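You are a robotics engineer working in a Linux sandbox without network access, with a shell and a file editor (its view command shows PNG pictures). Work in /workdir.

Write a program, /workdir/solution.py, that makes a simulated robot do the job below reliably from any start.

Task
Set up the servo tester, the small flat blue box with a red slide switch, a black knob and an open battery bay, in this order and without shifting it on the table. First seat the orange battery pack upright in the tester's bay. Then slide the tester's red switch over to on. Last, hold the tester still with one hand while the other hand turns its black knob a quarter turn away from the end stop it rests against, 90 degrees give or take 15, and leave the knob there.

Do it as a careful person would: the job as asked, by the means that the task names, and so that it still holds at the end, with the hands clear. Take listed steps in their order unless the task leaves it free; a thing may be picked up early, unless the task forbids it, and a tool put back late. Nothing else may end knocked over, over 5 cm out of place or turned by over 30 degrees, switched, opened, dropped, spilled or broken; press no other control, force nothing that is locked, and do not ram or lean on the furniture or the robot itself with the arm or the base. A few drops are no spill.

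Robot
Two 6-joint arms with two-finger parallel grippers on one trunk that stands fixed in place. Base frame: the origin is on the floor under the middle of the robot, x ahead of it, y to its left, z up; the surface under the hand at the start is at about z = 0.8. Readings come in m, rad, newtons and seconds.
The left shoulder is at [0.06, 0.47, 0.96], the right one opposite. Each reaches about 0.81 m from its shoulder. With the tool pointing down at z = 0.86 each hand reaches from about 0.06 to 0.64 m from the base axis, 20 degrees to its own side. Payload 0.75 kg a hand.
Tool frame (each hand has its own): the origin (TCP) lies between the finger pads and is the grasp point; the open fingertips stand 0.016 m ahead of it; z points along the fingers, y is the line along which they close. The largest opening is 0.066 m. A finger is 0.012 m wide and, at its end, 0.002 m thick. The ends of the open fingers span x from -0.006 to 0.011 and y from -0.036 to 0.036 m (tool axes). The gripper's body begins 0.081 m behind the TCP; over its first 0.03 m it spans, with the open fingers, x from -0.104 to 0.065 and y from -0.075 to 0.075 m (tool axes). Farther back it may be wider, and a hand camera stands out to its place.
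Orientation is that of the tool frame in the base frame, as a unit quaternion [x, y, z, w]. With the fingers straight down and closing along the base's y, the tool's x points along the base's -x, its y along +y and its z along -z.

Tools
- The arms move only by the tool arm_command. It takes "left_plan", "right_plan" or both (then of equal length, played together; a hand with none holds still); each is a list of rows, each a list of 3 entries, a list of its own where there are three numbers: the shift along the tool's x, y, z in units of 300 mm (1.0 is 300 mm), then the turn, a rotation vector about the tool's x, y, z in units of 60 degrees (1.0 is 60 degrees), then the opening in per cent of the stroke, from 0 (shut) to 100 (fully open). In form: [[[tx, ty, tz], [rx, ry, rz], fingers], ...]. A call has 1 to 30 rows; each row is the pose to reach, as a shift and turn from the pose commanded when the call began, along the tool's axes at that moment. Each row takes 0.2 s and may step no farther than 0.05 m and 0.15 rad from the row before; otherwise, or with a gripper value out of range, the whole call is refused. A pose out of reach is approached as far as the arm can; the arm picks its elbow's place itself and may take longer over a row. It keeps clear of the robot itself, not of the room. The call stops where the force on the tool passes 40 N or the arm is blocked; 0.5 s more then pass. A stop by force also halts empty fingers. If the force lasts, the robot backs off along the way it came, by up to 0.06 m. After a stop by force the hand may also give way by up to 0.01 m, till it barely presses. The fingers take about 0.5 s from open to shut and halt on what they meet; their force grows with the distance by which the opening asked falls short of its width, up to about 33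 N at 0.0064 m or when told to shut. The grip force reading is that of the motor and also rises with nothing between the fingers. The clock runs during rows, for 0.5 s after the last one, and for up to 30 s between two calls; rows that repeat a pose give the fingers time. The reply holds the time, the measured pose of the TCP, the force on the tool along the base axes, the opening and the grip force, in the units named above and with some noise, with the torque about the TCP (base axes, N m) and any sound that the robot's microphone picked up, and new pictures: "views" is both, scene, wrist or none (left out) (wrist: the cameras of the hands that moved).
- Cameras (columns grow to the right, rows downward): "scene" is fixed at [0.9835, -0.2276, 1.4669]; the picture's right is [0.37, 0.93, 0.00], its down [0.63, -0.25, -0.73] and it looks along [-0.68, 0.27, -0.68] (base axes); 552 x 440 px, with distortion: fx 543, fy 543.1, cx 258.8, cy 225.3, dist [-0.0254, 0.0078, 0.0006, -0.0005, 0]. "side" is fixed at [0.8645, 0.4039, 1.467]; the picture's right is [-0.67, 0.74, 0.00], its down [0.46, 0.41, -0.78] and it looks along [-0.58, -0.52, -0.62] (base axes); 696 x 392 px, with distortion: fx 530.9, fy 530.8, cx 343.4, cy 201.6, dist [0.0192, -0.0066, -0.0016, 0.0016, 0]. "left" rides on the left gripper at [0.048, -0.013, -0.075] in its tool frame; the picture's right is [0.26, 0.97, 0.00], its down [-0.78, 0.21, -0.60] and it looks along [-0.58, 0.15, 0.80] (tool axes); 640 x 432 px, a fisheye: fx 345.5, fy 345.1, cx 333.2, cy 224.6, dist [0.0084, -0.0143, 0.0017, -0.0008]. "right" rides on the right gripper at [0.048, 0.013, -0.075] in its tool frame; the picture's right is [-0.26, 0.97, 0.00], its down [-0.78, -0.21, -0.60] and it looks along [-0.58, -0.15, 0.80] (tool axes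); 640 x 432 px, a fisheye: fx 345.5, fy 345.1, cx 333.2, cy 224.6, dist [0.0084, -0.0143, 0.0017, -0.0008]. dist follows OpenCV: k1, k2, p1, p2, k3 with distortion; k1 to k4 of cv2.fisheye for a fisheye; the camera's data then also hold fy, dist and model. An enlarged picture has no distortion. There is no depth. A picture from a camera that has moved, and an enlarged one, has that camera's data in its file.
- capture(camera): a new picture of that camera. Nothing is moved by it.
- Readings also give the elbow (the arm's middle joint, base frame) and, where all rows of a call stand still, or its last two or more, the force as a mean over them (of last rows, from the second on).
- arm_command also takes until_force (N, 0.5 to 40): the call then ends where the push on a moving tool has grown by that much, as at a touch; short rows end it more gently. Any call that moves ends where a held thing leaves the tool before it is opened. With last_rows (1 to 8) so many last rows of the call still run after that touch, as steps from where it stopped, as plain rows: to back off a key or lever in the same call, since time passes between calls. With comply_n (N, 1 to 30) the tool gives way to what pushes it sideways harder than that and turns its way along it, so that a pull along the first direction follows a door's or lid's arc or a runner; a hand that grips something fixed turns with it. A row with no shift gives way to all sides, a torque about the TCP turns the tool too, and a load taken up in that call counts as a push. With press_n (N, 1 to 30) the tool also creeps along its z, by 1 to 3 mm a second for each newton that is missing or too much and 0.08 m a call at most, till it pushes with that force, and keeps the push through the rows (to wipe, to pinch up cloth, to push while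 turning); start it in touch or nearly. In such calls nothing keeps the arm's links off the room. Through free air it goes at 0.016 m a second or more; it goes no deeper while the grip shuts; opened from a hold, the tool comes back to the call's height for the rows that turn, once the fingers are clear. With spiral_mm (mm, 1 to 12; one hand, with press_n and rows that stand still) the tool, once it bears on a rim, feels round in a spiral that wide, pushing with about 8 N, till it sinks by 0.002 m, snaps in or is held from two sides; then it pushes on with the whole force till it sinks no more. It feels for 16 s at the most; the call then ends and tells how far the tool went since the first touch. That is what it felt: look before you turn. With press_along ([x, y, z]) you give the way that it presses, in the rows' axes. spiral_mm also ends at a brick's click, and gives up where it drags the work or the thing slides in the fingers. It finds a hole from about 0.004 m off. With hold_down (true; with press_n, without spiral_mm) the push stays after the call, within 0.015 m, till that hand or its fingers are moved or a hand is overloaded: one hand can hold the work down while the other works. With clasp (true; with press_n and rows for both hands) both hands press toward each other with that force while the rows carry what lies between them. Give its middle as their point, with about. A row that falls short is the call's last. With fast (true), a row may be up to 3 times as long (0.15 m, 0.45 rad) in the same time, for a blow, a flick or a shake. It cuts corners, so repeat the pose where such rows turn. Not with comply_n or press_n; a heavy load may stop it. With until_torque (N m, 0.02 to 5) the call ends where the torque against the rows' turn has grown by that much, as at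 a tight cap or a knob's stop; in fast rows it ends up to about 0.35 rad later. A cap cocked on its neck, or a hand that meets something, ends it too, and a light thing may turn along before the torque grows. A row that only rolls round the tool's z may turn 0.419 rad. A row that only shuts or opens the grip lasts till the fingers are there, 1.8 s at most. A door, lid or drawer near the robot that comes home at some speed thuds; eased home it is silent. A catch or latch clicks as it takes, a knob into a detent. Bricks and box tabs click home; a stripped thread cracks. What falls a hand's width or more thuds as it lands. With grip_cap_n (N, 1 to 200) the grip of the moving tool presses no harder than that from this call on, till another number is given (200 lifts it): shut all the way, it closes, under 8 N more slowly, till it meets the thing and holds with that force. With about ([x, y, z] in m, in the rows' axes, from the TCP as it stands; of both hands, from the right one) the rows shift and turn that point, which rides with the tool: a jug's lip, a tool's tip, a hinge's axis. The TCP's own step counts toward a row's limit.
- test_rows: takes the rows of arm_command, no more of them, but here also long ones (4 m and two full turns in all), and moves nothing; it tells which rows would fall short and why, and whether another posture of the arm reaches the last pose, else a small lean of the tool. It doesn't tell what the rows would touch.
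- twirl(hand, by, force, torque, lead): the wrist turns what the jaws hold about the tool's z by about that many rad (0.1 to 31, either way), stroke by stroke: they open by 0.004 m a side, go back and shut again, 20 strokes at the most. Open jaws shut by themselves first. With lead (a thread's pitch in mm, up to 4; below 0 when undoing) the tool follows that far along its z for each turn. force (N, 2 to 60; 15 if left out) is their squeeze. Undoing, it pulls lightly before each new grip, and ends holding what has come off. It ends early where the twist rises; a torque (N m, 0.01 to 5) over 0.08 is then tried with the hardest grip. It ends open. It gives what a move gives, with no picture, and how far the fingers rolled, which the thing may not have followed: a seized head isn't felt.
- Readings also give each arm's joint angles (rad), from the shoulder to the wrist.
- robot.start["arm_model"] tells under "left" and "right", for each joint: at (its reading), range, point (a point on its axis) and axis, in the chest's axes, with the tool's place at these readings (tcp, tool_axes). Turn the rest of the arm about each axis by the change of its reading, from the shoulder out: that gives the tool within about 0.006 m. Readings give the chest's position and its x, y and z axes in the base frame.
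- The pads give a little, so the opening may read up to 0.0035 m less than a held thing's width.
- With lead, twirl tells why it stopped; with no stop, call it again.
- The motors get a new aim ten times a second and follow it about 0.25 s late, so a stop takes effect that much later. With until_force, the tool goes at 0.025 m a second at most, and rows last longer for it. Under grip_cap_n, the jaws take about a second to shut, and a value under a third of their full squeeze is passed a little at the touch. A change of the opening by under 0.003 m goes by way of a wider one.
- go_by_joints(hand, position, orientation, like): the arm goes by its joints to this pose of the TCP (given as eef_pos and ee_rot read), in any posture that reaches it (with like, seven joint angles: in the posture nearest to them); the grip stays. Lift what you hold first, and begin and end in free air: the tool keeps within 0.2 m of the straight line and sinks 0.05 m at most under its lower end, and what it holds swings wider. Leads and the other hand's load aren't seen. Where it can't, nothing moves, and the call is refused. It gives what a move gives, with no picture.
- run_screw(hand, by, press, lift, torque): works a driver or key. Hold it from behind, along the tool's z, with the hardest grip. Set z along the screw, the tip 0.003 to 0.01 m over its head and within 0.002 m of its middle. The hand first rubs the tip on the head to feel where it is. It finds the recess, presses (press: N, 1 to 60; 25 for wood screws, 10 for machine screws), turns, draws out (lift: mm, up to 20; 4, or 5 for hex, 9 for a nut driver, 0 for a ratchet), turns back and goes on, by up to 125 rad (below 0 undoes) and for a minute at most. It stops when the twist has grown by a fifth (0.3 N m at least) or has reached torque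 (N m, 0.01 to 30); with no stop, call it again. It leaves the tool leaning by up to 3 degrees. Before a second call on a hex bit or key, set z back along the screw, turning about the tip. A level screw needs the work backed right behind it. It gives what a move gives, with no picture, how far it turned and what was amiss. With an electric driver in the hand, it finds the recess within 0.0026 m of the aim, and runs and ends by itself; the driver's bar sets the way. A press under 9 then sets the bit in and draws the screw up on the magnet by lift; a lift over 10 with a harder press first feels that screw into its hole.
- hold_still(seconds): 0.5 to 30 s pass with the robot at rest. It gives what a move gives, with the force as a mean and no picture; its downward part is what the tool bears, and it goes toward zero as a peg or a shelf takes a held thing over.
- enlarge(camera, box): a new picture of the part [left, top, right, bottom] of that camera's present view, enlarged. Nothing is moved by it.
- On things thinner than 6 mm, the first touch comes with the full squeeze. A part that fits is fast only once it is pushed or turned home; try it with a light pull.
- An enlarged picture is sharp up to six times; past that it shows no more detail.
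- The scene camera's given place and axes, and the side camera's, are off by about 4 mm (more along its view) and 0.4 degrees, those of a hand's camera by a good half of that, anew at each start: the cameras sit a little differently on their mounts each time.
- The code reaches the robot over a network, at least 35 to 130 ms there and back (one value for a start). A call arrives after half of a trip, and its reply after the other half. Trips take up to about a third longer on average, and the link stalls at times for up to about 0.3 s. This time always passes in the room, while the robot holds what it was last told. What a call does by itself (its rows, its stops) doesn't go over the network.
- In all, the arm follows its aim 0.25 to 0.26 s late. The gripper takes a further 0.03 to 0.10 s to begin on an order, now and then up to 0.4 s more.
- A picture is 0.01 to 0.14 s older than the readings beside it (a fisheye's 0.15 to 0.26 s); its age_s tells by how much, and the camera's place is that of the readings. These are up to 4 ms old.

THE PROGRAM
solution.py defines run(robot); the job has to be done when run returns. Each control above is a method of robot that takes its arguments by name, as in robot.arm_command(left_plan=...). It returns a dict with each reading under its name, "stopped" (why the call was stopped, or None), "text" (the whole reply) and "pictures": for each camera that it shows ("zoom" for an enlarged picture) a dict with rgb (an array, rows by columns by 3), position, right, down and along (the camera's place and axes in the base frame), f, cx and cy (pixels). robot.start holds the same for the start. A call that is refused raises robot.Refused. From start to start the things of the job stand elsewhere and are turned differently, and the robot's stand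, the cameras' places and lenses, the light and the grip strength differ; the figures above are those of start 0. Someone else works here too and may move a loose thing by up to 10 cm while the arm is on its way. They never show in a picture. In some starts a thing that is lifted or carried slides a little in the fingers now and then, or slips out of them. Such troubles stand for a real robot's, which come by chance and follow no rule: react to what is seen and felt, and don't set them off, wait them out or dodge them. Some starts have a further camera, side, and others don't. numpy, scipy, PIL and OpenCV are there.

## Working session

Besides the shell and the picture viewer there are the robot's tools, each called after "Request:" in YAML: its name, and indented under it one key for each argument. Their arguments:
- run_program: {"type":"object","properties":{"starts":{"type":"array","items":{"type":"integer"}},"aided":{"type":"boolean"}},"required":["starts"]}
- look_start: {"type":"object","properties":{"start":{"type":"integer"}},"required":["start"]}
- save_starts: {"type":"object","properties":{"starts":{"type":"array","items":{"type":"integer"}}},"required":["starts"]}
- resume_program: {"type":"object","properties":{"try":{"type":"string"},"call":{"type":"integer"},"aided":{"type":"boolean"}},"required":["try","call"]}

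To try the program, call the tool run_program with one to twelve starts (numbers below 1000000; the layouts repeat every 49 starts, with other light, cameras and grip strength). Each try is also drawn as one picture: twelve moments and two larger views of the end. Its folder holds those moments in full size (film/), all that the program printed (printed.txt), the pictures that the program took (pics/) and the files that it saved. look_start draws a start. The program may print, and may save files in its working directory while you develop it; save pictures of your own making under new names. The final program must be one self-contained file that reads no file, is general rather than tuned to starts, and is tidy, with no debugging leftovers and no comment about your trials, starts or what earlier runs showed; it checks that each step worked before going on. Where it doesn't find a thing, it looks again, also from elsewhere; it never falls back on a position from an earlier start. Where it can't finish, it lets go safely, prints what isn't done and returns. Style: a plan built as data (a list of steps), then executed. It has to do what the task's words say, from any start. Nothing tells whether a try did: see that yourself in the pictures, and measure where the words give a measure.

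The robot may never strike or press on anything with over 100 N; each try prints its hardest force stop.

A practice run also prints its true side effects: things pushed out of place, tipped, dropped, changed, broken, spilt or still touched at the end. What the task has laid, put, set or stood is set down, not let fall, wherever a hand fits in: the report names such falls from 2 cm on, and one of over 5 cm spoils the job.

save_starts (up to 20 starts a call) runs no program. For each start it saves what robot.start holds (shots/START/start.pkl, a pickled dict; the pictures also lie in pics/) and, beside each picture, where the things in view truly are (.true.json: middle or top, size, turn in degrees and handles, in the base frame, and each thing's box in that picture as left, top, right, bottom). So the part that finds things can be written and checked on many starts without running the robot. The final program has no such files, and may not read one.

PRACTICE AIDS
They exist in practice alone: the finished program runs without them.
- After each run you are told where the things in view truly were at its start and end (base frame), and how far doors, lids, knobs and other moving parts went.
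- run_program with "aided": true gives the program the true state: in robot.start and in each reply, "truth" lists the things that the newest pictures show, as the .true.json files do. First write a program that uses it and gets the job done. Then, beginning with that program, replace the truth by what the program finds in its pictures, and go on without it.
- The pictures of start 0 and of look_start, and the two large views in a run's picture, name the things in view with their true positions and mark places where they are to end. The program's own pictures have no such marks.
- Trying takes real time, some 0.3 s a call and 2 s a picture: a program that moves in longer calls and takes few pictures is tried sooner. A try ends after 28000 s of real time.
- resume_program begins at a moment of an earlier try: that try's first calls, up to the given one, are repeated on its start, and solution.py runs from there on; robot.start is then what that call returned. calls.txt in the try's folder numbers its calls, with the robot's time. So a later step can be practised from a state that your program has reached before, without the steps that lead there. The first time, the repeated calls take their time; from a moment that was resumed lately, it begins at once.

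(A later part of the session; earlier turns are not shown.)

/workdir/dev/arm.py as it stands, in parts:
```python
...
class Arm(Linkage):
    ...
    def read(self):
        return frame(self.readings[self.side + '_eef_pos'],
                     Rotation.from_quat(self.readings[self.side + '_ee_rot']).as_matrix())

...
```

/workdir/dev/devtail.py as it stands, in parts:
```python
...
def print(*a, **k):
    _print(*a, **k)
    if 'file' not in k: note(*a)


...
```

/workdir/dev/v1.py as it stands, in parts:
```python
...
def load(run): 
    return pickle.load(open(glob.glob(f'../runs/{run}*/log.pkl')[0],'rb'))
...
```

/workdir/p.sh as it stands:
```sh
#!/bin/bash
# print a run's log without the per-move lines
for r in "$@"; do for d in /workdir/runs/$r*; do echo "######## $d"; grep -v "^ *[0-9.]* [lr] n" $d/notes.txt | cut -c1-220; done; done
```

```bash
cd /workdir; sed -n 1,50p runs/023_start51/notes.txt | cut -c1-230
```

```text
== find the tester and the battery pack
     4.5 l n12 way +-+0-+ miss [-5 -7 -2  0  5 -7] mm [-1.5 -1.1  2.4] terms [[-1, 3], [23, 17], [5, 7], [0, 2], [5, 3], [-6, 3]]
     8.4 r n 9 way --+0-- miss [ 2  5 -9 -2  2  2] mm [1.8 1.1 1.5] terms [[1, 2], [30, 22], [0, 8], [0, 2], [2, 3], [2, 3]]
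tester in scene 0.72 [510.5 -136.7 800.0 | -0.0 0.0 95.9]
tester in side 0.80 [506.5 -137.7 800.0 | 0.0 0.0 95.4]
inspect [[270, 350], [318, 368]] [-0.0 -0.0 -0.0 | 0.0 0.0 -0.0]
seated? [[0, 48], [0, 58]] [0.0 0.0 0.0 | -0.0 0.0 0.0]
controls 0.1 [160.  159.6]
pack in scene 0.55 [395.4 137.2 836.0 | -0.0 0.0 95.1]
   TRUTH ry pack ([0.394, 0.136, 0.836], 98.0, 0);  switch 0.0;  tester ([0.506, -0.139, 0.822], 95.0, 0); er knob -70.0
== seat the battery pack in the bay
carry cost 2.4 r tilt48 bank  0 bend0.69 lift1.17 > r tilt48 bank -0 bend1.37 lift0.77 width 0.022000000000000002 seat
    20.4 r n31 way -+++-- miss [-4 -3  6 -6 -1 -2] mm [-0.8 -2.7 -1. ] terms [[0, 2], [28, 23], [4, 8], [-5, 3], [2, 3], [0, 3]]
sight right ['0.16', '0.59'] [186 296] [10.  -4.6  6.7  1.9 -1.9 -4.1] surprise 7 sd [0.8 0.4 0.9] pack [-0.0 -0.0 -0.0 | 0.0 -0.0 0.0]
    26.6 r n24 way ++++-- miss [ 2  1 -3  2  4  2] mm [-1.4  1.   0.6] terms [[0, 2], [29, 23], [2, 8], [-3, 3], [5, 3], [2, 3]]
sight right ['0.80', '0.80'] [78 78] [-0.8 -0.1  1.7  0.2 -0.2 -0.1] surprise 1 sd [2.9 1.2 0.9] pack [2.6 1.4 -0.0 | 0.0 -0.0 2.8]
    30.1 r n 9 way ++--++ miss [-2 -8 10  0 -3 -2] mm [ 0.8 -1.6  1.7] terms [[-1, 2], [25, 23], [8, 10], [-3, 3], [3, 3], [0, 3]]
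sight right ['0.62', '0.62'] [61 78] [-0.  -0.1 -0.1  0.1 -0.2 -0. ] surprise 1 sd [2.2 1.  0.7] pack [-0.2 0.0 0.0 | 0.0 0.0 1.6]
    33.0 r n 7 way ++--++ miss [ -1  11 -15  -6   3   8] mm [ 1.4  0.3 -2.4] terms [[-1, 2], [30, 23], [-1, 9], [-8, 3], [5, 3], [7, 3]]
   TEXT ['stopped in row 5 (right hand): the force on the tool passed its limit at 40 N (the readings are from after the stop); the commanded pose is now the measured one']
   !! right stopped in row 5 (right hand): the force on the tool passed its limit at 40 N (the readings are from after the stop); the commanded pose is now the measured one []
    34.6 r n 3 way 0-++-- miss [ -1 -11   1   9  -4  -6] mm [0.8 1.3 7.8] terms [[-1, 2], [30, 23], [-1, 9], [-8, 3], [5, 3], [7, 3]]
    37.9 r n 6 way 0+--++ miss [-1 -5  8  8  1 -8] mm [-0.9 -0.4  0.9] terms [[-1, 2], [28, 23], [2, 9], [-4, 3], [6, 3], [2, 3]]
sight right ['0.47', '0.47'] [46 78] [ 0.   0.  -0.2  0.  -0.2 -0. ] surprise 0 sd [1.9 0.9 0.6] pack [0.1 -0.1 0.0 | 0.0 0.0 0.1]
gripped 0.0211 0.022000000000000002 [-0.2 -0.8 -1.0 | -0.0 -0.0 -0.3]
   TEXT ['stopped in row 3 (right hand): the force on the tool passed its limit at 40 N (the readings are from after the stop); the commanded pose is now the measured one']
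   !! right stopped in row 3 (right hand): the force on the tool passed its limit at 40 N (the readings are from after the stop); the commanded pose is now the measured one []
    40.6 r n28 way -+++-- miss [ 595  526 -779 -151 -223  596] mm [-96.8 315.6 -59.2] terms [[-1, 2], [28, 23], [2, 9], [-4, 3], [6, 3], [2, 3]]
    49.2 r n28 way -+++-- miss [ 3  2  2 -1 -8 -4] mm [ 0.3  0.8 -2.2] terms [[0, 2], [30, 23], [3, 9], [-5, 3], [-1, 3], [-1, 2]]
track [[33, 48], [45, 65], [8, 9]] tester [[84, 155], [141, 184], [108, 116]] [-1.2 0.3 0.8 | -1.0 0.3 -1.3] sd [0.1 0.3 0.4 0.4 0.3 0.7] view [ 0.4 -0.4 -0.3  0.1  0.1  0.1]
    51.8 r n 4 way -+-++- miss [ 3 -4  7  1 -2 -3] mm [-2.1  0.8 -0.2] terms [[1, 2], [28, 23], [6, 10], [-5, 3], [-2, 3], [-2, 2]]
    53.9 r n 4 way -+0+-- miss [ 0  1 -2 -1  2  0] mm [ 0.2 -0.1 -0.1] terms [[1, 2], [29, 23], [6, 10], [-5, 3], [-1, 3], [-2, 2]]
track [[32, 48], [38, 65], [9, 13]] tester [[117, 178], [155, 205], [158, 166]] [0.2 0.4 -0.2 | 0.0 0.1 -0.1] sd [0.2 0.2 0.3 0.4 0.3 0.9] view [-0.4  0.1 -0.1  0.   0.1  0. ]
off [0.1 0.3 -0.3 | 0.1 0.1 -0.0] [  0.    0.3 -36.3]
    57.1 r n 7 way 0+++-- miss [ 1  0 -2 -2  0  3] mm [0.2 0.3 0.6] terms [[1, 2], [29, 23], [6, 10], [-5, 3], [-1, 3], [-2, 2]]
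lowered [0.6 0.2 -0.1 | -0.0 -0.1 -0.0] [0.2 0.3 0.6]
    59.7 r n 7 way 0+++-- miss [ 0 -2  4 -2  0  1] mm [-1.1 -0.5 -0.6] terms [[1, 2], [29, 23], [6, 10], [-5, 3], [-1, 3], [-2, 2]]
lowered [-0.7 -1.2 0.2 | 0.1 -0.1 0.1] [-1.1 -0.5 -0.6]
   press right lead [ -0.  18.  10. -23.  -6.   0.] e [ -1. -11.  -4.  17.   4.  -4.] [6.5, 1.2, 13.6]
pressed [-1.2 1.1 0.2 | 0.2 0.2 -0.0]
    69.1 r n16 way ----++ miss [-2 -6 -2  0  5  1] mm [ 0.  -1.   3.5] terms [[0, 2], [26, 21], [5, 10], [-5, 3], [3, 3], [-2, 2]]
    75.8 r n24 way +-+--- miss [ 0  0  3  3 -1  2] mm [-0.9  0.3 -1.2] terms [[0, 2], [26, 21], [7, 10], [-2, 3], [2, 3], [0, 2]]
inspect [[255, 337], [309, 361]] [-0.0 0.1 -0.0 | 0.0 0.0 -0.0]
seated? [[41, 48], [53, 58]] [-0.1 1.4 -0.4 | -0.1 -0.5 0.1]
controls 0.1 [160.3 160.2]
   TRUTH ry pack ([0.486, -0.18, 0.858], 96.0, 0);  switch 0.0;  tester ([0.506, -0.139, 0.822], 95.0, 0); er knob -70.0
== slide the switch to on
slide cost 0.4 r tilt 4 bank  1 bend0.96 lift0.96 0.066 z [ 0.01 -0.07 -1.  ] tips [[-127.0, -19.0, 22.0], [-62.0, -26.0, 23.0]] room 9
    81.6 r n16 way +++--+ miss [-1  0  2  3  0 -6] mm [-0.3 -0.4 -0.6] terms [[0, 2], [26, 21], [9, 10], [0, 3], [2, 3], [-5, 3]]
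sight right ['0.50', '0.50'] [127 232] [-2.1  2.1 -1.6  0.3  0.2  1. ] surprise 7 sd [0.5 0.4 0.4] pack [0.0 0.0 0.0 | 0.0 0.0 0.0]
```

```bash
cd /workdir; grep -l "left the tool" runs/*/notes.txt; cat > dev/slips.py <<'E'
import pickle,sys,glob,numpy as np,re
np.set_printoptions(precision=3,suppress=True,linewidth=200)
for d in sorted(glob.glob('/workdir/runs/*')):
    try:
        if 'left the tool' not in open(d+'/notes.txt').read(): continue
    except Exception: continue
    L=pickle.load(open(d+'/log.pkl','rb'))['log']
    print('##',d)
    for i,(n,kw,r) in enumerate(L):
        if r.get('stopped') and 'left the tool' in r['stopped']:
            side='left' if 'left_plan' in kw else 'right'
            prev=[x for x in L[:i] if side+'_eef_pos' in x[2]][-1][2]
            print(' from',prev[side+'_eef_pos'],'t',prev['clock'],'to',r[side+'_eef_pos'],'t',r['clock'],len(kw[side+'_plan']),r['stopped'][:22], r.get('heard'))
            for _,_,q in L[i:]:
                t=[t for t in q.get('truth',[]) if t['name']=='battery pack'] if q.get('pictures') else []
                if t: print('   lands',t[0]['centre'],t[0]['yaw'],t[0]['tilt'], 'tester',[ (u['centre'],u['yaw']) for u in q['truth'] if u['name']=='servo tester']); break
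E
python3 dev/slips.py
```

```text
runs/014_start13/notes.txt
runs/023_start103/notes.txt
runs/023_start510/notes.txt
## /workdir/runs/014_start13
 from [0.4949, 0.2042, 0.8654] t 24.7 to [0.4936, 0.2012, 0.9376] t 27.6 29 stopped in row 12 (lef None
   lands [0.434, 0.207, 0.817] -92.0 90 tester [([0.563, -0.159, 0.822], 148.0)]
## /workdir/runs/023_start103
 from [0.4835, 0.2629, 0.8678] t 36.2 to [0.482, 0.2639, 0.9393] t 39.0 22 stopped in row 12 (lef None
   lands [0.478, 0.267, 0.836] -58.0 0 tester [([0.467, 0.013, 0.822], 8.0)]
## /workdir/runs/023_start510
 from [0.3829, 0.0532, 0.8711] t 32.2 to [0.3823, 0.0539, 0.9465] t 34.8 18 stopped in row 11 (rig None
   lands [0.383, 0.059, 0.836] 157.0 0 tester [([0.545, -0.154, 0.822], -96.0)]
 from [0.3842, 0.0577, 0.8708] t 69.5 to [0.3848, 0.0562, 0.9453] t 72.4 17 stopped in row 12 (rig None
   lands [0.4, 0.103, 0.811] 159.0 90 tester [([0.545, -0.154, 0.822], -96.0)]
```

View /workdir/runs/023_start510/film.png

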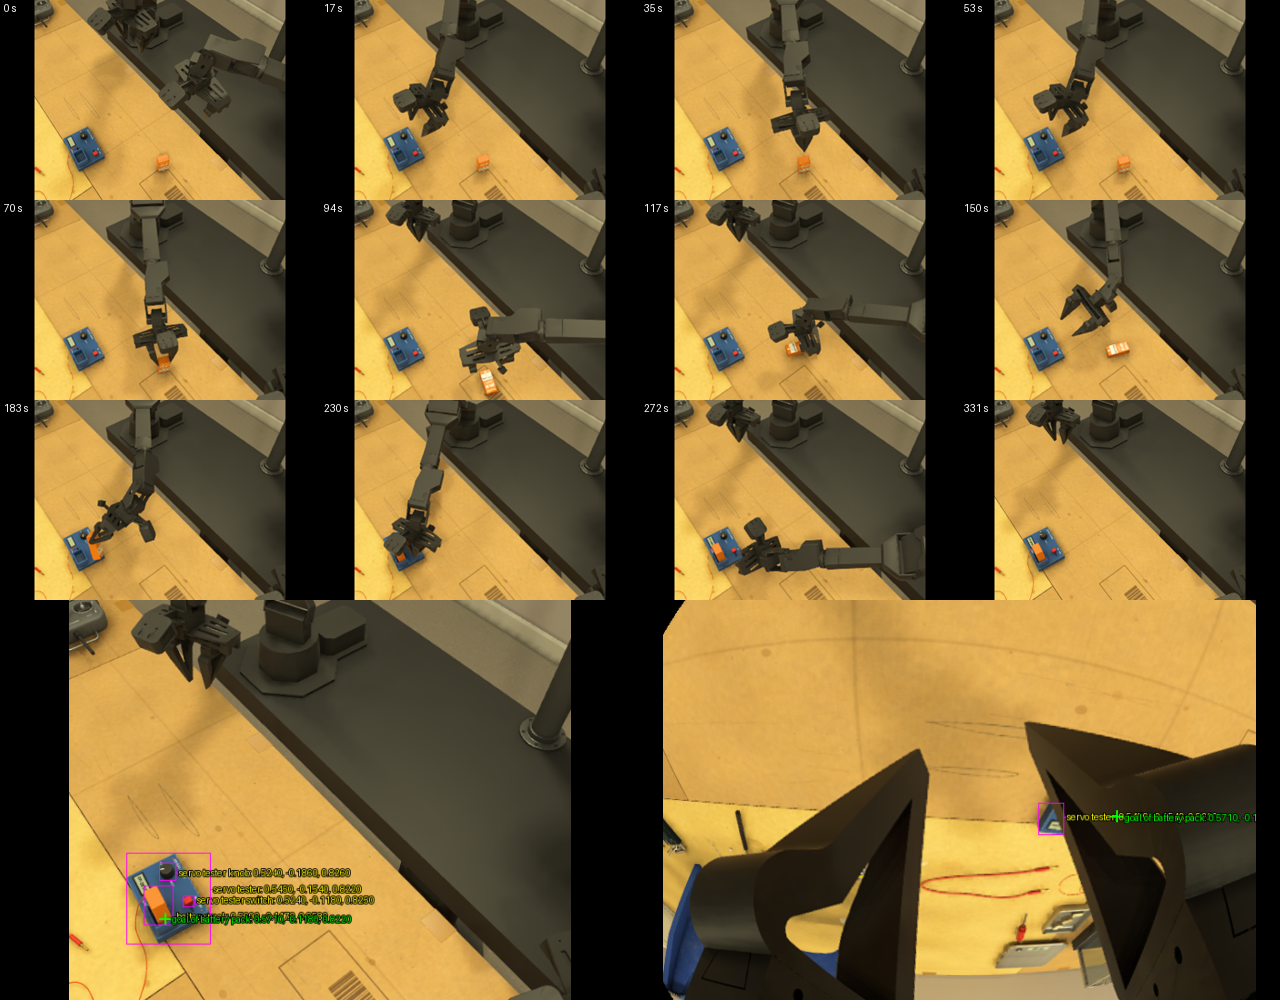

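Request:
run_program:
  starts: [49024,98025,147026,490029,490031,980033,980034,980035,1016,1018,983,984]
  aided: true

```text
start 49024: the program ran to its end; ended at 256 s after 145 calls; force stops 0; side effects: none; picture: runs/024_start49024/film.png
truly, at the start (base frame, m): battery pack middle [0.385, 0.126, 0.836], turned 172.0 degrees; servo tester bay top [0.585, -0.04, 0.822], turned -133.0 degrees; servo tester switch middle [0.557, -0.003, 0.825], slid to 0.0 (shut 0.0, open 0.012); servo tester middle [0.543, -0.053, 0.822], turned -133.0 degrees; servo tester knob middle [0.507, -0.065, 0.826], turned to -70.0 degrees (shut -70.0, open 70.0)
truly, at the end (base frame, m): battery pack middle [0.382, 0.127, 0.836], turned 174.0 degrees; servo tester bay top [0.585, -0.04, 0.822], turned -133.0 degrees; servo tester switch middle [0.557, -0.003, 0.825], slid to 0.0 (shut 0.0, open 0.012); servo tester middle [0.543, -0.053, 0.822], turned -133.0 degrees; servo tester knob middle [0.507, -0.065, 0.826], turned to -70.0 degrees (shut -70.0, open 70.0); extension lead plug middle [0.556, -0.065, 0.825], turned -133.0 degrees; hex driver middle [0.654, -0.58, 0.804], turned 164.0 degrees
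truly, parts that move: servo tester switch slides from 0 (shut) to 12 (open) mm: 0 at the start, 0 to 0 on the way, 0 at the end; servo tester knob turns from -70 (shut) to 70 (open) degrees: -70 at the start, -70 to -70 on the way, -70 at the end; throttle knob turns from -60 (shut) to 60 (open) degrees: -60 at the start, -60 to -60 on the way, -60 at the end; thrust stand arming switch slides from 0 (shut) to 12 (open) mm: 0 at the start, 0 to 0 on the way, 0 at the end; servo tester bay contact slides from 0 (shut) to 2 (open) mm: -0 at the start, -0 to -0 on the way, -0 at the end
While trying to seat the battery pack in the bay: the battery pack is not in the hand as it should be.
While trying to seat the battery pack in the bay: the battery pack is not in the hand as it should be.
While trying to seat the battery pack in the bay: the battery pack is not in the hand as it should be.
While trying to seat the battery pack in the bay: the battery pack is not in the hand as it should be.
While trying to seat the battery pack in the bay: the battery pack is not in the hand as it should be.
While trying to seat the battery pack in the bay: the battery pack is not in the hand as it should be.
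While trying to seat the battery pack in the bay: the battery pack is not in the hand as it should be.
While trying to seat the battery pack in the bay: the battery pack is not in the hand as it should be.
Not done: seat the battery pack in the bay; slide the switch to on; turn the knob a quarter turn while holding the tester.
calls 145 pictures 83 clock 255.5

start 98025: the program ran to its end; ended at 194 s after 105 calls; force stops 0; side effects: none; picture: runs/024_start98025/film.png
truly, at the start (base frame, m): battery pack middle [0.488, 0.135, 0.836], turned 28.0 degrees; servo tester bay top [0.418, -0.074, 0.822], turned -72.0 degrees; servo tester switch middle [0.372, -0.081, 0.825], slid to 0.0 (shut 0.0, open 0.012); servo tester middle [0.409, -0.117, 0.822], turned -72.0 degrees; servo tester knob middle [0.403, -0.155, 0.826], turned to -70.0 degrees (shut -70.0, open 70.0)
truly, at the end (base frame, m): battery pack middle [0.418, -0.074, 0.858], turned -73.0 degrees; servo tester bay top [0.417, -0.073, 0.822], turned -72.0 degrees; servo tester switch middle [0.375, -0.092, 0.825], slid to 0.012 (shut 0.0, open 0.012); servo tester middle [0.408, -0.116, 0.822], turned -72.0 degrees; servo tester knob middle [0.402, -0.154, 0.826], turned to 19.7 degrees (shut -70.0, open 70.0); extension lead plug middle [0.425, -0.111, 0.825], turned -72.0 degrees
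truly, parts that move: servo tester switch slides from 0 (shut) to 12 (open) mm: 0 at the start, 0 to 12 on the way, 12 at the end; servo tester knob turns from -70 (shut) to 70 (open) degrees: -70 at the start, -70 to 19.7 on the way, 19.7 at the end; servo tester bay contact slides from 0 (shut) to 2 (open) mm: -0 at the start, -0 to 2.1 on the way, 2 at the end; throttle knob turns from -60 (shut) to 60 (open) degrees: -60 at the start, -60 to -60 on the way, -60 at the end; thrust stand arming switch slides from 0 (shut) to 12 (open) mm: 0 at the start, 0 to 0 on the way, 0 at the end
All steps are done.
calls 105 pictures 40 clock 194.1

start 147026: the program ran to its end; ended at 205 s after 118 calls; force stops 0; side effects: none; picture: runs/024_start147026/film.png
truly, at the start (base frame, m): battery pack middle [0.314, 0.1, 0.836], turned -167.0 degrees; servo tester bay top [0.459, 0.068, 0.822], turned 1.0 degrees; servo tester switch middle [0.451, 0.022, 0.825], slid to 0.0 (shut 0.0, open 0.012); servo tester middle [0.497, 0.047, 0.822], turned 1.0 degrees; servo tester knob middle [0.531, 0.029, 0.826], turned to -70.0 degrees (shut -70.0, open 70.0); extension lead plug middle [0.497, 0.065, 0.825], turned 1.0 degrees; banana plug middle [0.694, -0.121, 0.803], turned 107.0 degrees
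truly, at the end (base frame, m): battery pack middle [0.459, 0.069, 0.858], turned -178.0 degrees; servo tester bay top [0.459, 0.068, 0.822], turned 2.0 degrees; servo tester switch middle [0.464, 0.022, 0.825], slid to 0.012 (shut 0.0, open 0.012); servo tester middle [0.497, 0.047, 0.822], turned 2.0 degrees; servo tester knob middle [0.532, 0.03, 0.826], turned to 23.3 degrees (shut -70.0, open 70.0); extension lead plug middle [0.497, 0.065, 0.825], turned 2.0 degrees
truly, parts that move: servo tester switch slides from 0 (shut) to 12 (open) mm: 0 at the start, 0 to 12 on the way, 12 at the end; servo tester knob turns from -70 (shut) to 70 (open) degrees: -70 at the start, -70 to 23.3 on the way, 23.3 at the end; servo tester bay contact slides from 0 (shut) to 2 (open) mm: -0 at the start, -0 to 2.1 on the way, 2 at the end; throttle knob turns from -60 (shut) to 60 (open) degrees: -60 at the start, -60 to -60 on the way, -60 at the end; thrust stand arming switch slides from 0 (shut) to 12 (open) mm: 0 at the start, 0 to 0 on the way, 0 at the end; thrust stand guard lid turns from 0 (shut) to 105 (open) degrees: -0 at the start, -0 to -0 on the way, -0 at the end; test propeller turns from 0 (shut) to 360 (open) degrees: 0 at the start, 0 to 0 on the way, 0 at the end
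All steps are done.
calls 118 pictures 46 clock 204.9

start 490029: the program ran to its end; ended at 222 s after 132 calls; force stops 0; side effects: none; picture: runs/024_start490029/film.png
truly, at the start (base frame, m): battery pack middle [0.309, 0.111, 0.836], turned -13.0 degrees; servo tester bay top [0.556, -0.186, 0.822], turned 178.0 degrees; servo tester switch middle [0.566, -0.141, 0.825], slid to 0.0 (shut 0.0, open 0.012); servo tester middle [0.519, -0.163, 0.822], turned 178.0 degrees; servo tester knob middle [0.486, -0.144, 0.826], turned to -70.0 degrees (shut -70.0, open 70.0); extension lead plug middle [0.518, -0.181, 0.825], turned 178.0 degrees
truly, at the end (base frame, m): battery pack middle [0.555, -0.186, 0.858], turned -2.0 degrees; servo tester bay top [0.556, -0.186, 0.822], turned 178.0 degrees; servo tester switch middle [0.554, -0.14, 0.825], slid to 0.012 (shut 0.0, open 0.012); servo tester middle [0.519, -0.163, 0.822], turned 178.0 degrees; servo tester knob middle [0.486, -0.144, 0.826], turned to 18.6 degrees (shut -70.0, open 70.0); extension lead plug middle [0.518, -0.181, 0.825], turned 178.0 degrees
truly, parts that move: servo tester switch slides from 0 (shut) to 12 (open) mm: 0 at the start, 0 to 12 on the way, 12 at the end; servo tester knob turns from -70 (shut) to 70 (open) degrees: -70 at the start, -70 to 18.6 on the way, 18.6 at the end; servo tester bay contact slides from 0 (shut) to 2 (open) mm: -0 at the start, -0 to 2.1 on the way, 2 at the end; port aileron turns from -18 (shut) to 18 (open) degrees: 0 at the start, 0 to 0 on the way, 0 at the end; second folding propeller half turns from 0 (shut) to 85 (open) degrees: -0 at the start, -0 to -0 on the way, -0 at the end; throttle knob turns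 from -60 (shut) to 60 (open) degrees: -60 at the start, -60 to -60 on the way, -60 at the end; thrust stand arming switch slides from 0 (shut) to 12 (open) mm: 0 at the start, 0 to 0 on the way, 0 at the end
While trying to seat the battery pack in the bay: the battery pack does not go down.
All steps are done.
calls 132 pictures 55 clock 222.2

start 490031: the program ran to its end; ended at 192 s after 106 calls; force stops 0; side effects: none; picture: runs/024_start490031/film.png
truly, at the start (base frame, m): battery pack middle [0.438, 0.192, 0.836], turned -103.0 degrees; servo tester bay top [0.505, 0.127, 0.822], turned -29.0 degrees; servo tester switch middle [0.475, 0.09, 0.825], slid to 0.0 (shut 0.0, open 0.012); servo tester middle [0.527, 0.089, 0.822], turned -29.0 degrees; servo tester knob middle [0.548, 0.057, 0.826], turned to -70.0 degrees (shut -70.0, open 70.0)
truly, at the end (base frame, m): battery pack middle [0.503, 0.126, 0.858], turned -30.0 degrees; servo tester bay top [0.503, 0.127, 0.822], turned -29.0 degrees; servo tester switch middle [0.484, 0.085, 0.825], slid to 0.012 (shut 0.0, open 0.012); servo tester middle [0.526, 0.089, 0.822], turned -29.0 degrees; servo tester knob middle [0.547, 0.057, 0.826], turned to 20.0 degrees (shut -70.0, open 70.0); extension lead plug middle [0.534, 0.105, 0.825], turned -29.0 degrees; hex driver middle [0.653, -0.58, 0.804], turned 164.0 degrees
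truly, parts that move: servo tester switch slides from 0 (shut) to 12 (open) mm: 0 at the start, 0 to 12 on the way, 12 at the end; servo tester knob turns from -70 (shut) to 70 (open) degrees: -70 at the start, -70 to 20.1 on the way, 20 at the end; servo tester bay contact slides from 0 (shut) to 2 (open) mm: -0 at the start, -0 to 2.1 on the way, 2 at the end; throttle knob turns from -60 (shut) to 60 (open) degrees: -60 at the start, -60 to -60 on the way, -60 at the end; thrust stand arming switch slides from 0 (shut) to 12 (open) mm: 0 at the start, 0 to 0 on the way, 0 at the end
All steps are done.
calls 106 pictures 41 clock 191.8

start 980033: the program ran to its end; ended at 171 s after 92 calls; force stops 0; side effects: none; picture: runs/024_start980033/film.png
truly, at the start (base frame, m): battery pack middle [0.558, 0.159, 0.836], turned 141.0 degrees; servo tester bay top [0.42, 0.017, 0.822], turned -77.0 degrees; servo tester switch middle [0.373, 0.014, 0.825], slid to 0.0 (shut 0.0, open 0.012); servo tester middle [0.407, -0.025, 0.822], turned -77.0 degrees; servo tester knob middle [0.397, -0.062, 0.826], turned to -70.0 degrees (shut -70.0, open 70.0); extension lead plug middle [0.425, -0.021, 0.825], turned -77.0 degrees
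truly, at the end (base frame, m): battery pack middle [0.417, 0.016, 0.858], turned 102.0 degrees; servo tester bay top [0.419, 0.016, 0.822], turned -77.0 degrees; servo tester switch middle [0.375, 0.001, 0.825], slid to 0.012 (shut 0.0, open 0.012); servo tester middle [0.406, -0.026, 0.822], turned -77.0 degrees; servo tester knob middle [0.397, -0.064, 0.826], turned to 19.5 degrees (shut -70.0, open 70.0); extension lead plug middle [0.424, -0.022, 0.825], turned -77.0 degrees
truly, parts that move: servo tester switch slides from 0 (shut) to 12 (open) mm: 0 at the start, 0 to 12 on the way, 12 at the end; servo tester knob turns from -70 (shut) to 70 (open) degrees: -70 at the start, -70 to 19.5 on the way, 19.5 at the end; servo tester bay contact slides from 0 (shut) to 2 (open) mm: -0 at the start, -0 to 2.1 on the way, 2 at the end; throttle knob turns from -60 (shut) to 60 (open) degrees: -60 at the start, -60 to -60 on the way, -60 at the end; thrust stand arming switch slides from 0 (shut) to 12 (open) mm: 0 at the start, 0 to 0 on the way, 0 at the end; thrust stand guard lid turns from 0 (shut) to 105 (open) degrees: -0 at the start, -0 to -0 on the way, -0 at the end
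All steps are done.
calls 92 pictures 37 clock 170.8

start 980034: the program ran to its end; ended at 184 s after 104 calls; force stops 0; side effects: none; picture: runs/024_start980034/film.png
truly, at the start (base frame, m): battery pack middle [0.542, 0.12, 0.836], turned -162.0 degrees; servo tester bay top [0.402, 0.029, 0.822], turned -3.0 degrees; servo tester switch middle [0.392, -0.017, 0.825], slid to 0.0 (shut 0.0, open 0.012); servo tester middle [0.439, 0.005, 0.822], turned -3.0 degrees; servo tester knob middle [0.472, -0.015, 0.826], turned to -70.0 degrees (shut -70.0, open 70.0); extension lead plug middle [0.44, 0.023, 0.825], turned -3.0 degrees; servo extension lead middle [0.676, 0.035, 0.805]
truly, at the end (base frame, m): battery pack middle [0.402, 0.028, 0.858], turned 179.0 degrees; servo tester bay top [0.401, 0.028, 0.822], turned -2.0 degrees; servo tester switch middle [0.404, -0.018, 0.825], slid to 0.012 (shut 0.0, open 0.012); servo tester middle [0.438, 0.005, 0.822], turned -2.0 degrees; servo tester knob middle [0.472, -0.014, 0.826], turned to 24.8 degrees (shut -70.0, open 70.0); extension lead plug middle [0.439, 0.023, 0.825], turned -2.0 degrees
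truly, parts that move: servo tester switch slides from 0 (shut) to 12 (open) mm: 0 at the start, 0 to 12 on the way, 12 at the end; servo tester knob turns from -70 (shut) to 70 (open) degrees: -70 at the start, -70 to 24.8 on the way, 24.8 at the end; servo tester bay contact slides from 0 (shut) to 2 (open) mm: -0 at the start, -0 to 2.1 on the way, 2 at the end; throttle knob turns from -60 (shut) to 60 (open) degrees: -60 at the start, -60 to -60 on the way, -60 at the end; thrust stand arming switch slides from 0 (shut) to 12 (open) mm: 0 at the start, 0 to 0 on the way, 0 at the end
All steps are done.
calls 104 pictures 43 clock 183.5

start 980035: the program ran to its end; ended at 205 s after 121 calls; force stops 0; side effects: none; picture: runs/024_start980035/film.png
truly, at the start (base frame, m): battery pack middle [0.464, 0.214, 0.836], turned -89.0 degrees; servo tester bay top [0.438, -0.167, 0.822], turned 82.0 degrees; servo tester switch middle [0.482, -0.181, 0.825], slid to 0.0 (shut 0.0, open 0.012); servo tester middle [0.465, -0.132, 0.822], turned 82.0 degrees; servo tester knob middle [0.488, -0.101, 0.826], turned to -70.0 degrees (shut -70.0, open 70.0); servo extension lead middle [0.591, -0.027, 0.823]
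truly, at the end (base frame, m): battery pack middle [0.437, -0.168, 0.858], turned -97.0 degrees; servo tester bay top [0.438, -0.167, 0.822], turned 82.0 degrees; servo tester switch middle [0.484, -0.169, 0.825], slid to 0.012 (shut 0.0, open 0.012); servo tester middle [0.465, -0.132, 0.822], turned 82.0 degrees; servo tester knob middle [0.488, -0.101, 0.826], turned to 19.5 degrees (shut -70.0, open 70.0); extension lead plug middle [0.447, -0.13, 0.825], turned 82.0 degrees
truly, parts that move: servo tester switch slides from 0 (shut) to 12 (open) mm: 0 at the start, 0 to 12 on the way, 12 at the end; servo tester knob turns from -70 (shut) to 70 (open) degrees: -70 at the start, -70 to 19.7 on the way, 19.5 at the end; servo tester bay contact slides from 0 (shut) to 2 (open) mm: -0 at the start, -0 to 2.1 on the way, 2 at the end; thrust stand arming switch slides from 0 (shut) to 12 (open) mm: 0 at the start, 0 to 0 on the way, 0 at the end; throttle knob turns from -60 (shut) to 60 (open) degrees: -60 at the start, -60 to -60 on the way, -60 at the end
All steps are done.
calls 121 pictures 52 clock 204.7

start 1016: the program ran to its end; ended at 172 s after 95 calls; force stops 0; side effects: none; picture: runs/024_start1016/film.png
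truly, at the start (base frame, m): battery pack middle [0.37, 0.096, 0.836], turned -56.0 degrees; servo tester bay top [0.47, -0.061, 0.822], turned -11.0 degrees; servo tester switch middle [0.453, -0.105, 0.825], slid to 0.0 (shut 0.0, open 0.012); servo tester middle [0.503, -0.09, 0.822], turned -11.0 degrees; servo tester knob middle [0.533, -0.114, 0.826], turned to -70.0 degrees (shut -70.0, open 70.0); extension lead plug middle [0.506, -0.072, 0.825], turned -11.0 degrees; servo extension lead middle [0.67, 0.034, 0.805]
truly, at the end (base frame, m): battery pack middle [0.469, -0.062, 0.858], turned -12.0 degrees; servo tester bay top [0.47, -0.061, 0.822], turned -11.0 degrees; servo tester switch middle [0.465, -0.107, 0.825], slid to 0.012 (shut 0.0, open 0.012); servo tester middle [0.503, -0.09, 0.822], turned -11.0 degrees; servo tester knob middle [0.533, -0.114, 0.826], turned to 19.7 degrees (shut -70.0, open 70.0); extension lead plug middle [0.506, -0.072, 0.825], turned -11.0 degrees; hex driver middle [0.654, -0.58, 0.804], turned 164.0 degrees
truly, parts that move: servo tester switch slides from 0 (shut) to 12 (open) mm: 0 at the start, 0 to 12 on the way, 12 at the end; servo tester knob turns from -70 (shut) to 70 (open) degrees: -70 at the start, -70 to 19.8 on the way, 19.7 at the end; servo tester bay contact slides from 0 (shut) to 2 (open) mm: -0 at the start, -0 to 2.1 on the way, 2 at the end; second folding propeller half turns from 0 (shut) to 85 (open) degrees: -0 at the start, -0 to -0 on the way, -0 at the end; throttle knob turns from -60 (shut) to 60 (open) degrees: -60 at the start, -60 to -60 on the way, -60 at the end; port aileron turns from -18 (shut) to 18 (open) degrees: 0 at the start, 0 to 0 on the way, 0 at the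 end
All steps are done.
calls 95 pictures 38 clock 172.2

start 1018: the program ran to its end; ended at 225 s after 131 calls; force stops 0; side effects: none; picture: runs/024_start1018/film.png
truly, at the start (base frame, m): battery pack middle [0.515, 0.183, 0.836], turned -127.0 degrees; servo tester bay top [0.45, -0.14, 0.822], turned -143.0 degrees; servo tester switch middle [0.428, -0.098, 0.825], slid to 0.0 (shut 0.0, open 0.012); servo tester middle [0.406, -0.145, 0.822], turned -143.0 degrees; servo tester knob middle [0.368, -0.151, 0.826], turned to -70.0 degrees (shut -70.0, open 70.0); extension lead plug middle [0.417, -0.159, 0.825], turned -143.0 degrees; servo extension lead middle [0.643, -0.09, 0.806]; banana plug middle [0.694, -0.171, 0.803], turned 107.0 degrees
truly, at the end (base frame, m): battery pack middle [0.449, -0.14, 0.858], turned -144.0 degrees; servo tester bay top [0.45, -0.14, 0.822], turned -143.0 degrees; servo tester switch middle [0.419, -0.105, 0.825], slid to 0.012 (shut 0.0, open 0.012); servo tester middle [0.406, -0.145, 0.822], turned -143.0 degrees; servo tester knob middle [0.368, -0.151, 0.826], turned to -70.0 degrees (shut -70.0, open 70.0); extension lead plug middle [0.417, -0.159, 0.825], turned -143.0 degrees
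truly, parts that move: servo tester switch slides from 0 (shut) to 12 (open) mm: 0 at the start, 0 to 12 on the way, 12 at the end; servo tester knob turns from -70 (shut) to 70 (open) degrees: -70 at the start, -70 to -70 on the way, -70 at the end; servo tester bay contact slides from 0 (shut) to 2 (open) mm: -0 at the start, -0 to 2.1 on the way, 2 at the end; thrust stand arming switch slides from 0 (shut) to 12 (open) mm: 0 at the start, 0 to 0 on the way, 0 at the end; throttle knob turns from -60 (shut) to 60 (open) degrees: -60 at the start, -60 to -60 on the way, -60 at the end; thrust stand guard lid turns from 0 (shut) to 105 (open) degrees: -0 at the start, -0 to -0 on the way, -0 at the end
While trying to turn the knob a quarter turn while holding the tester: the left hand does not see the tester where it should.
While trying to turn the knob a quarter turn while holding the tester: the left hand does not see the tester where it should.
While trying to turn the knob a quarter turn while holding the tester: the left hand does not see the tester where it should.
While trying to turn the knob a quarter turn while holding the tester: the left hand does not see the tester where it should.
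Not done: turn the knob a quarter turn while holding the tester.
calls 131 pictures 66 clock 224.6

start 983: the program ran to its end; ended at 187 s after 106 calls; force stops 0; side effects: none; picture: runs/024_start983/film.png
truly, at the start (base frame, m): battery pack middle [0.514, 0.091, 0.836], turned 69.0 degrees; servo tester bay top [0.499, -0.062, 0.822], turned -127.0 degrees; servo tester switch middle [0.468, -0.028, 0.825], slid to 0.0 (shut 0.0, open 0.012); servo tester middle [0.459, -0.079, 0.822], turned -127.0 degrees; servo tester knob middle [0.424, -0.095, 0.826], turned to -70.0 degrees (shut -70.0, open 70.0)
truly, at the end (base frame, m): battery pack middle [0.501, -0.061, 0.858], turned 53.0 degrees; servo tester bay top [0.5, -0.062, 0.822], turned -127.0 degrees; servo tester switch middle [0.46, -0.037, 0.825], slid to 0.012 (shut 0.0, open 0.012); servo tester middle [0.459, -0.079, 0.822], turned -127.0 degrees; servo tester knob middle [0.424, -0.095, 0.826], turned to 19.9 degrees (shut -70.0, open 70.0); extension lead plug middle [0.474, -0.09, 0.825], turned -127.0 degrees
truly, parts that move: servo tester switch slides from 0 (shut) to 12 (open) mm: 0 at the start, 0 to 12 on the way, 12 at the end; servo tester knob turns from -70 (shut) to 70 (open) degrees: -70 at the start, -70 to 19.9 on the way, 19.9 at the end; servo tester bay contact slides from 0 (shut) to 2 (open) mm: -0 at the start, -0 to 2.1 on the way, 2 at the end; throttle knob turns from -60 (shut) to 60 (open) degrees: -60 at the start, -60 to -60 on the way, -60 at the end; thrust stand arming switch slides from 0 (shut) to 12 (open) mm: 0 at the start, 0 to 0 on the way, 0 at the end
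All steps are done.
calls 106 pictures 44 clock 187.2

start 984: the program ran to its end; ended at 196 s after 98 calls; force stops 0; side effects: none; picture: runs/024_start984/film.png
truly, at the start (base frame, m): battery pack middle [0.529, 0.154, 0.836], turned -133.0 degrees; servo tester bay top [0.436, -0.046, 0.822], turned 99.0 degrees; servo tester switch middle [0.483, -0.047, 0.825], slid to 0.0 (shut 0.0, open 0.012); servo tester middle [0.452, -0.005, 0.822], turned 99.0 degrees; servo tester knob middle [0.465, 0.031, 0.826], turned to -70.0 degrees (shut -70.0, open 70.0); plywood former middle [0.34, 0.895, 0.853], turned 0.0 degrees; resin cup middle [0.18, 0.895, 0.88], turned -90.0 degrees; sanding block middle [0.54, 0.875, 0.865], turned -80.0 degrees; measuring cup middle [0.06, 0.895, 0.88], turned -90.0 degrees; paint brush middle [0.38, 1.065, 0.856], turned 0.0 degrees; mixing stick middle [0.207, 1.095, 0.914], turned -89.0 degrees; brush pot middle [0.22, 1.095, 0.89], turned -90.0 degrees; servo extension lead middle [0.608, 0.076, 0.813]; sponge middle [0.56, 1.035, 0.866]
truly, at the end (base frame, m): battery pack middle [0.437, -0.045, 0.858], turned 100.0 degrees; servo tester bay top [0.436, -0.046, 0.822], turned 99.0 degrees; servo tester switch middle [0.481, -0.035, 0.825], slid to 0.012 (shut 0.0, open 0.012); servo tester middle [0.452, -0.005, 0.822], turned 99.0 degrees; servo tester knob middle [0.464, 0.032, 0.826], turned to 20.9 degrees (shut -70.0, open 70.0); extension lead plug middle [0.434, -0.008, 0.825], turned 99.0 degrees; servo extension lead middle [0.608, 0.076, 0.813]
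truly, parts that move: servo tester switch slides from 0 (shut) to 12 (open) mm: 0 at the start, 0 to 12 on the way, 12 at the end; servo tester knob turns from -70 (shut) to 70 (open) degrees: -70 at the start, -70 to 20.9 on the way, 20.9 at the end; throttle knob turns from -60 (shut) to 60 (open) degrees: -60 at the start, -60 to -60 on the way, -60 at the end; thrust stand arming switch slides from 0 (shut) to 12 (open) mm: 0 at the start, 0 to 0 on the way, 0 at the end; second table drawer unit drawer slides from 0 (shut) to 445 (open) mm: 0 at the start, 0 to 0 on the way, 0 at the end; servo tester bay contact slides from 0 (shut) to 2 (open) mm: -0 at the start, -0 to 2.1 on the way, 2 at the end
All steps are done.
calls 98 pictures 37 clock 196.0
```

```bash
cd /workdir; ./p.sh 024_start49024 | head -40; ./p.sh 024_start1018 | sed -n '/== turn/,$p' | head -30; cat dev/v1.py dev/dbg.py tile.py
```

```text
######## /workdir/runs/024_start49024
== find the tester and the battery pack
tester in scene 0.80 [540.9 -47.9 800.0 | -0.0 0.0 -133.3]
tester in side 0.68 [544.3 -52.6 800.0 | 0.0 0.0 -133.3]
inspect [[310, 366], [252, 350]] [-0.0 -0.0 -0.0 | -0.0 0.0 -0.0]
seated? [[0, 48], [1, 48]] [0.3 -0.2 -0.0 | 0.2 0.3 0.0]
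controls 0.0 [159.8 160.6]
pack in scene 0.65 [384.5 129.2 836.0 | 0.0 0.0 -9.1]
   TRUTH ry pack ([0.385, 0.126, 0.836], 172.0, 0);  switch 0.0;  tester ([0.543, -0.053, 0.822], -133.0, 0); er knob -70.0
== seat the battery pack in the bay
carry cost 3.3 l tilt54 bank -0 bend1.73 lift0.66 > l tilt54 bank  0 bend0.75 lift1.12 width 0.034 seat
sight left ['0.10', '0.43'] [133 287] [ 7.6 12.5 -4.4  0.9  0.6  2.2] surprise 2 sd [0.9 0.6 0.6] pack [-0.0 -0.0 0.0 | -0.0 -0.0 -0.0]
sight left ['0.65', '0.65'] [64 78] [ 1.  -0.7  3.7 -0.6  0.2 -0.4] surprise 3 sd [1.6 1.2 0.6] pack [-1.2 -0.9 -0.0 | -0.0 -0.0 1.3]
sight left ['0.55', '0.55'] [52 75] [ 0.  -0.1  0.4 -0.1 -0.1  0. ] surprise 1 sd [1.1 0.8 0.3] pack [-0.5 0.1 -0.0 | 0.0 -0.0 -0.5]
sight left ['0.62', '0.62'] [53 65] [ 0.1  0.   0.4 -0.1 -0.1 -0.1] surprise 1 sd [0.9 0.8 0.2] pack [-0.5 0.0 -0.0 | 0.0 0.0 0.3]
gripped 0.0332 0.034 [-0.4 0.4 0.1 | -0.0 0.2 0.1]
track [[15, 45], [41, 53], [13, 20]] tester [[0, 0], [264, 321], [37, 81]] [0.2 2.7 2.3 | 9.6 2.2 0.7] sd [0.2 0.1 0.3 0.4 0.4 0.9] view [-0.3  0.5 -0.1  0.   0.   0. ]
track [[1, 44], [28, 69], [14, 24]] tester [[0, 0], [271, 330], [23, 49]] [-3.8 3.4 -1.9 | 4.9 1.7 -4.9] sd [0.3 0.2 0.4 0.5 0.5 1.6] view [-0.8 -0.5  0.  -0.  -0.   0. ]
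While trying to seat the battery pack in the bay: the battery pack is not in the hand as it should be.
   TRUTH ry pack ([0.587, -0.044, 0.886], -134.0, 10);  switch 0.0;  tester ([0.543, -0.053, 0.822], -133.0, 0); er knob -70.0
== recover
tester in scene 0.80 [545.0 -50.6 800.0 | -0.0 0.0 -133.3]
tester in side 0.68 [542.0 -50.9 800.0 | 0.0 0.0 -133.3]
inspect [[311, 366], [253, 350]] [-0.0 -0.0 -0.0 | -0.0 0.0 -0.0]
seated? [[0, 48], [1, 48]] [0.3 -0.1 -0.0 | 0.1 0.3 0.0]
controls 0.0 [160.1 160.5]
   TRUTH ry pack ([0.316, 0.358, 0.991], -112.0, 44);  switch 0.0;  tester ([0.543, -0.053, 0.822], -133.0, 0); er knob -70.0
== seat the battery pack in the bay
spots [[0.36, -0.12], [0.36, -0.06], [0.36, 0.0], [0.36, 0.06], [0.36, 0.12], [0.42, -0.12], [0.42, 0.0], [0.42, 0.06], [0.42, 0.12], [0.48, 0.06], [0.48, 0.12]] [ True  True  True  True  True  True  True  True  True  Tr
carry cost 4.8 l tilt53 bank  0 bend0.77 lift1.03 > l tilt63 bank  2 bend1.18 lift1.00 width 0.034 [0.42 0.  ]
track [[19, 46]] tester [[46, 185]] [6.9 1.8 -2.5 | -5.0 -1.6 -0.0] sd [3.8 2.3 2.3 1.7 4.3 5.9] view [ 5.2  9.2  1.5  0.5 -0.9  2.7]
While trying to seat the battery pack in the bay: the battery pack is not in the hand as it should be.
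   TRUTH ry pack ([0.429, 0.011, 0.857], -87.0, 10);  switch 0.0;  tester ([0.543, -0.053, 0.822], -133.0, 0); er knob -70.0; contact -0.0
== recover
tester in scene 0.80 [544.9 -50.7 800.0 | -0.0 0.0 -133.3]
tester in side 0.68 [543.4 -51.1 800.0 | 0.0 0.0 -133.3]
inspect [[311, 366], [253, 350]] [-0.0 -0.0 -0.0 | -0.0 0.0 -0.0]
seated? [[0, 48], [2, 48]] [-0.0 0.0 0.0 | 0.0 0.0 -0.0]
controls 0.0 [160.2 160.6]
   TRUTH ry pack ([0.313, 0.368, 0.995], -112.0, 46);  switch 0.0;  tester ([0.543, -0.053, 0.822], -133.0, 0); er knob -70.0
== turn the knob a quarter turn while holding the tester
turn cost 1.5 r tilt 8 bank  0 bend1.59 lift0.60 -90 hold l tilt54 bank-16 bend0.93 lift1.13 [-55. -30.  25.]
sight left ['0.14', '0.14'] [ 42 276] [ 0.6  1.6 -0.9  0.3  0.2  0.5] surprise 1 sd [0.9 1.1 0.7] pack [0.0 0.0 0.0 | -0.0 0.0 -0.0]
inspect [[197, 288], [246, 321]] [-0.0 0.0 0.0 | -0.0 -0.0 0.0]
While trying to turn the knob a quarter turn while holding the tester: the left hand does not see the tester where it should.
   TRUTH ry pack ([0.449, -0.14, 0.858], -144.0, 0);  switch 0.012;  tester ([0.406, -0.145, 0.822], -143.0, 0); er knob -70.0
== recover
tester in scene 0.60 [405.1 -144.6 800.0 | -0.0 -0.0 -143.1]
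inspect [[199, 288], [245, 320]] [-0.1 -0.1 0.0 | -0.0 -0.0 0.0]
seated? [[45, 48], [34, 48]] [0.1 0.2 0.1 | 0.3 -0.6 -0.0]
controls 11.5 [160.2 160.5]
   TRUTH ry pack ([0.449, -0.14, 0.858], -144.0, 0);  switch 0.012;  tester ([0.406, -0.145, 0.822], -143.0, 0); er knob -70.0
== turn the knob a quarter turn while holding the tester
turn cost 1.5 r tilt 8 bank  0 bend1.57 lift0.61 -90 hold l tilt54 bank-16 bend0.95 lift1.11 [-55. -30.  25.]
sight left ['0.14', '0.14'] [ 41 270] [-1.4 -1.  -1.8  0.4 -1.9 -0.1] surprise 1 sd [1.6 1.8 1.4] pack [0.0 0.0 0.0 | 0.0 0.0 0.0]
inspect [[192, 275], [246, 321]] [0.0 -0.0 0.0 | -0.0 -0.0 -0.0]
While trying to turn the knob a quarter turn while holding the tester: the left hand does not see the tester where it should.
   TRUTH ry pack ([0.449, -0.14, 0.858], -144.0, 0);  switch 0.012;  tester ([0.406, -0.145, 0.822], -143.0, 0); er knob -70.0
== recover
tester in scene 0.60 [405.1 -144.6 800.0 | -0.0 -0.0 -143.1]
inspect [[201, 288], [245, 320]] [-0.1 -0.1 0.0 | -0.0 -0.0 0.0]
seated? [[45, 48], [34, 48]] [0.1 0.2 0.1 | 0.3 -0.6 0.0]
controls 11.5 [160.2 160.4]
   TRUTH ry pack ([0.449, -0.14, 0.858], -144.0, 0);  switch 0.012;  tester ([0.406, -0.145, 0.822], -143.0, 0); er knob -70.0
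== turn the knob a quarter turn while holding the tester
turn cost 1.5 r tilt 8 bank  0 bend1.57 lift0.61 -90 hold l tilt54 bank-16 bend0.95 lift1.11 [-55. -30.  25.]
sight left ['0.14', '0.14'] [ 42 270] [-0.9 -2.1 -2.2  0.3 -1.9 -0.3] surprise 1 sd [1.8 1.9 1.5] pack [-0.0 -0.0 0.0 | -0.0 0.0 0.0]
inspect [[192, 273], [246, 321]] [0.0 -0.0 0.0 | -0.0 -0.0 -0.0]
While trying to turn the knob a quarter turn while holding the tester: the left hand does not see the tester where it should.
   TRUTH ry pack ([0.449, -0.14, 0.858], -144.0, 0);  switch 0.012;  tester ([0.406, -0.145, 0.822], -143.0, 0); er knob -70.0
from dbg import *
import vision as V
from bench import *
def load(run): 
    return pickle.load(open(glob.glob(f'../runs/{run}*/log.pkl')[0],'rb'))
PARTS={'case':TESTER_PARTS,'switch':SWITCH_PARTS,'pack':PACK_PARTS}
def kept(D):
    for k,(tag,views,bodies) in enumerate(D['kept']):
        yield k,tag,[View(p,T) for p,T in views],[Body(PARTS[n],T) for n,T in bodies if n]
if __name__=='__main__':
    D=load(sys.argv[1]); want=[int(a) for a in sys.argv[2:]]; ims=[]
    for k,tag,views,bodies in kept(D):
        print(k,tag,len(views),end='; ')
        if k in want: ims+=[draw(V,v,bodies) for v in views]
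    if ims: tile(ims,3 if len(ims)>4 else 2)
import sys,pickle,json,glob
sys.path.insert(0,'/workdir')
from tile import tile
import numpy as np,cv2
np.set_printoptions(linewidth=200,suppress=True,precision=2)
def draw(V,view,bodies,z=1,reach=.0015):
    im=cv2.resize(view.picture['rgb'][:,:,::-1],None,fx=z,fy=z,interpolation=cv2.INTER_CUBIC).copy()
    for b in bodies:
        for kind,contour,solid in b.parts:
            if kind is None: continue
            P=contour(V.carry(V.inv(b.pose),view.pose[:3,3]))[0]
            w=V.carry(b.pose,P); w=w[~view.hidden(w+V.UP*.0003,bodies,solid)]
            for p in view.project(w):
                if abs(p).max()<3000: cv2.circle(im,tuple(np.round(((p+.5)*z-.5)*16).astype(int).tolist()),16,(255,0,255),-1,cv2.LINE_AA,4)
        for p in V.find_edges(view,b,bodies,reach)[0][:,5:]:
            cv2.circle(im,tuple(np.round(((p+.5)*z-.5)*16).astype(int).tolist()),16,(0,255,0),-1,cv2.LINE_AA,4)
    return im
def rectify(V,view,T,z,box=(-70,70,-50,50),s=6):
    x,y=np.meshgrid(np.arange(box[0],box[1],1/s),np.arange(box[3],box[2],-1/s))
    px=view.project(V.carry(T,np.stack([x,y,0*x+z],-1)*.001))
    im=view.colours(px)[:,:,::-1].astype(np.uint8).copy()
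    for k in range(box[0],box[1],10): cv2.line(im,((k-box[0])*s,0),((k-box[0])*s,2000),(0,255,0) if k else (0,0,255),1)
    for k in range(box[2],box[3],10): cv2.line(im,(0,(box[3]-k)*s),(2000,(box[3]-k)*s),(0,255,0) if k else (0,0,255),1)
    return im
import cv2,sys,numpy as np
def tile(ims,cols,out='/tmp/a.png',w=None):
    ims=[cv2.imread(x) if isinstance(x,str) else x for x in ims]
    if w: ims=[cv2.resize(i,(w,int(i.shape[0]*w/i.shape[1])),interpolation=cv2.INTER_AREA) for i in ims]
    H=max(i.shape[0] for i in ims);W=max(i.shape[1] for i in ims)
    ims=[cv2.copyMakeBorder(i,0,H-i.shape[0],0,W-i.shape[1],0) for i in ims]
    while len(ims)%cols: ims.append(ims[0]*0)
    cv2.imwrite(out,np.vstack([np.hstack(ims[i:i+cols]) for i in range(0,len(ims),cols)]))
if __name__=='__main__':
    tile(sys.argv[3:],int(sys.argv[1]),w=int(sys.argv[2]) or None)
```

```bash
cd /workdir/dev; python3 v1.py 024_start49024 6 7
```

```text
0 review 2; 1 found 1; 2 sight 1; 3 sight 1; 4 sight 1; 5 sight 1; 6 track 3; 7 track 3; 8 review 2; 9 track 1; 10 review 2; 11 track 1; 12 review 2; 13 track 1; 14 review 2; 15 track 1; 16 review 2; 17 track 1; 18 track 1; 19 review 2; 20 track 1; 21 review 2; 22 track 1; 23 review 2; 24 track 1; 25 track 1; 
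```

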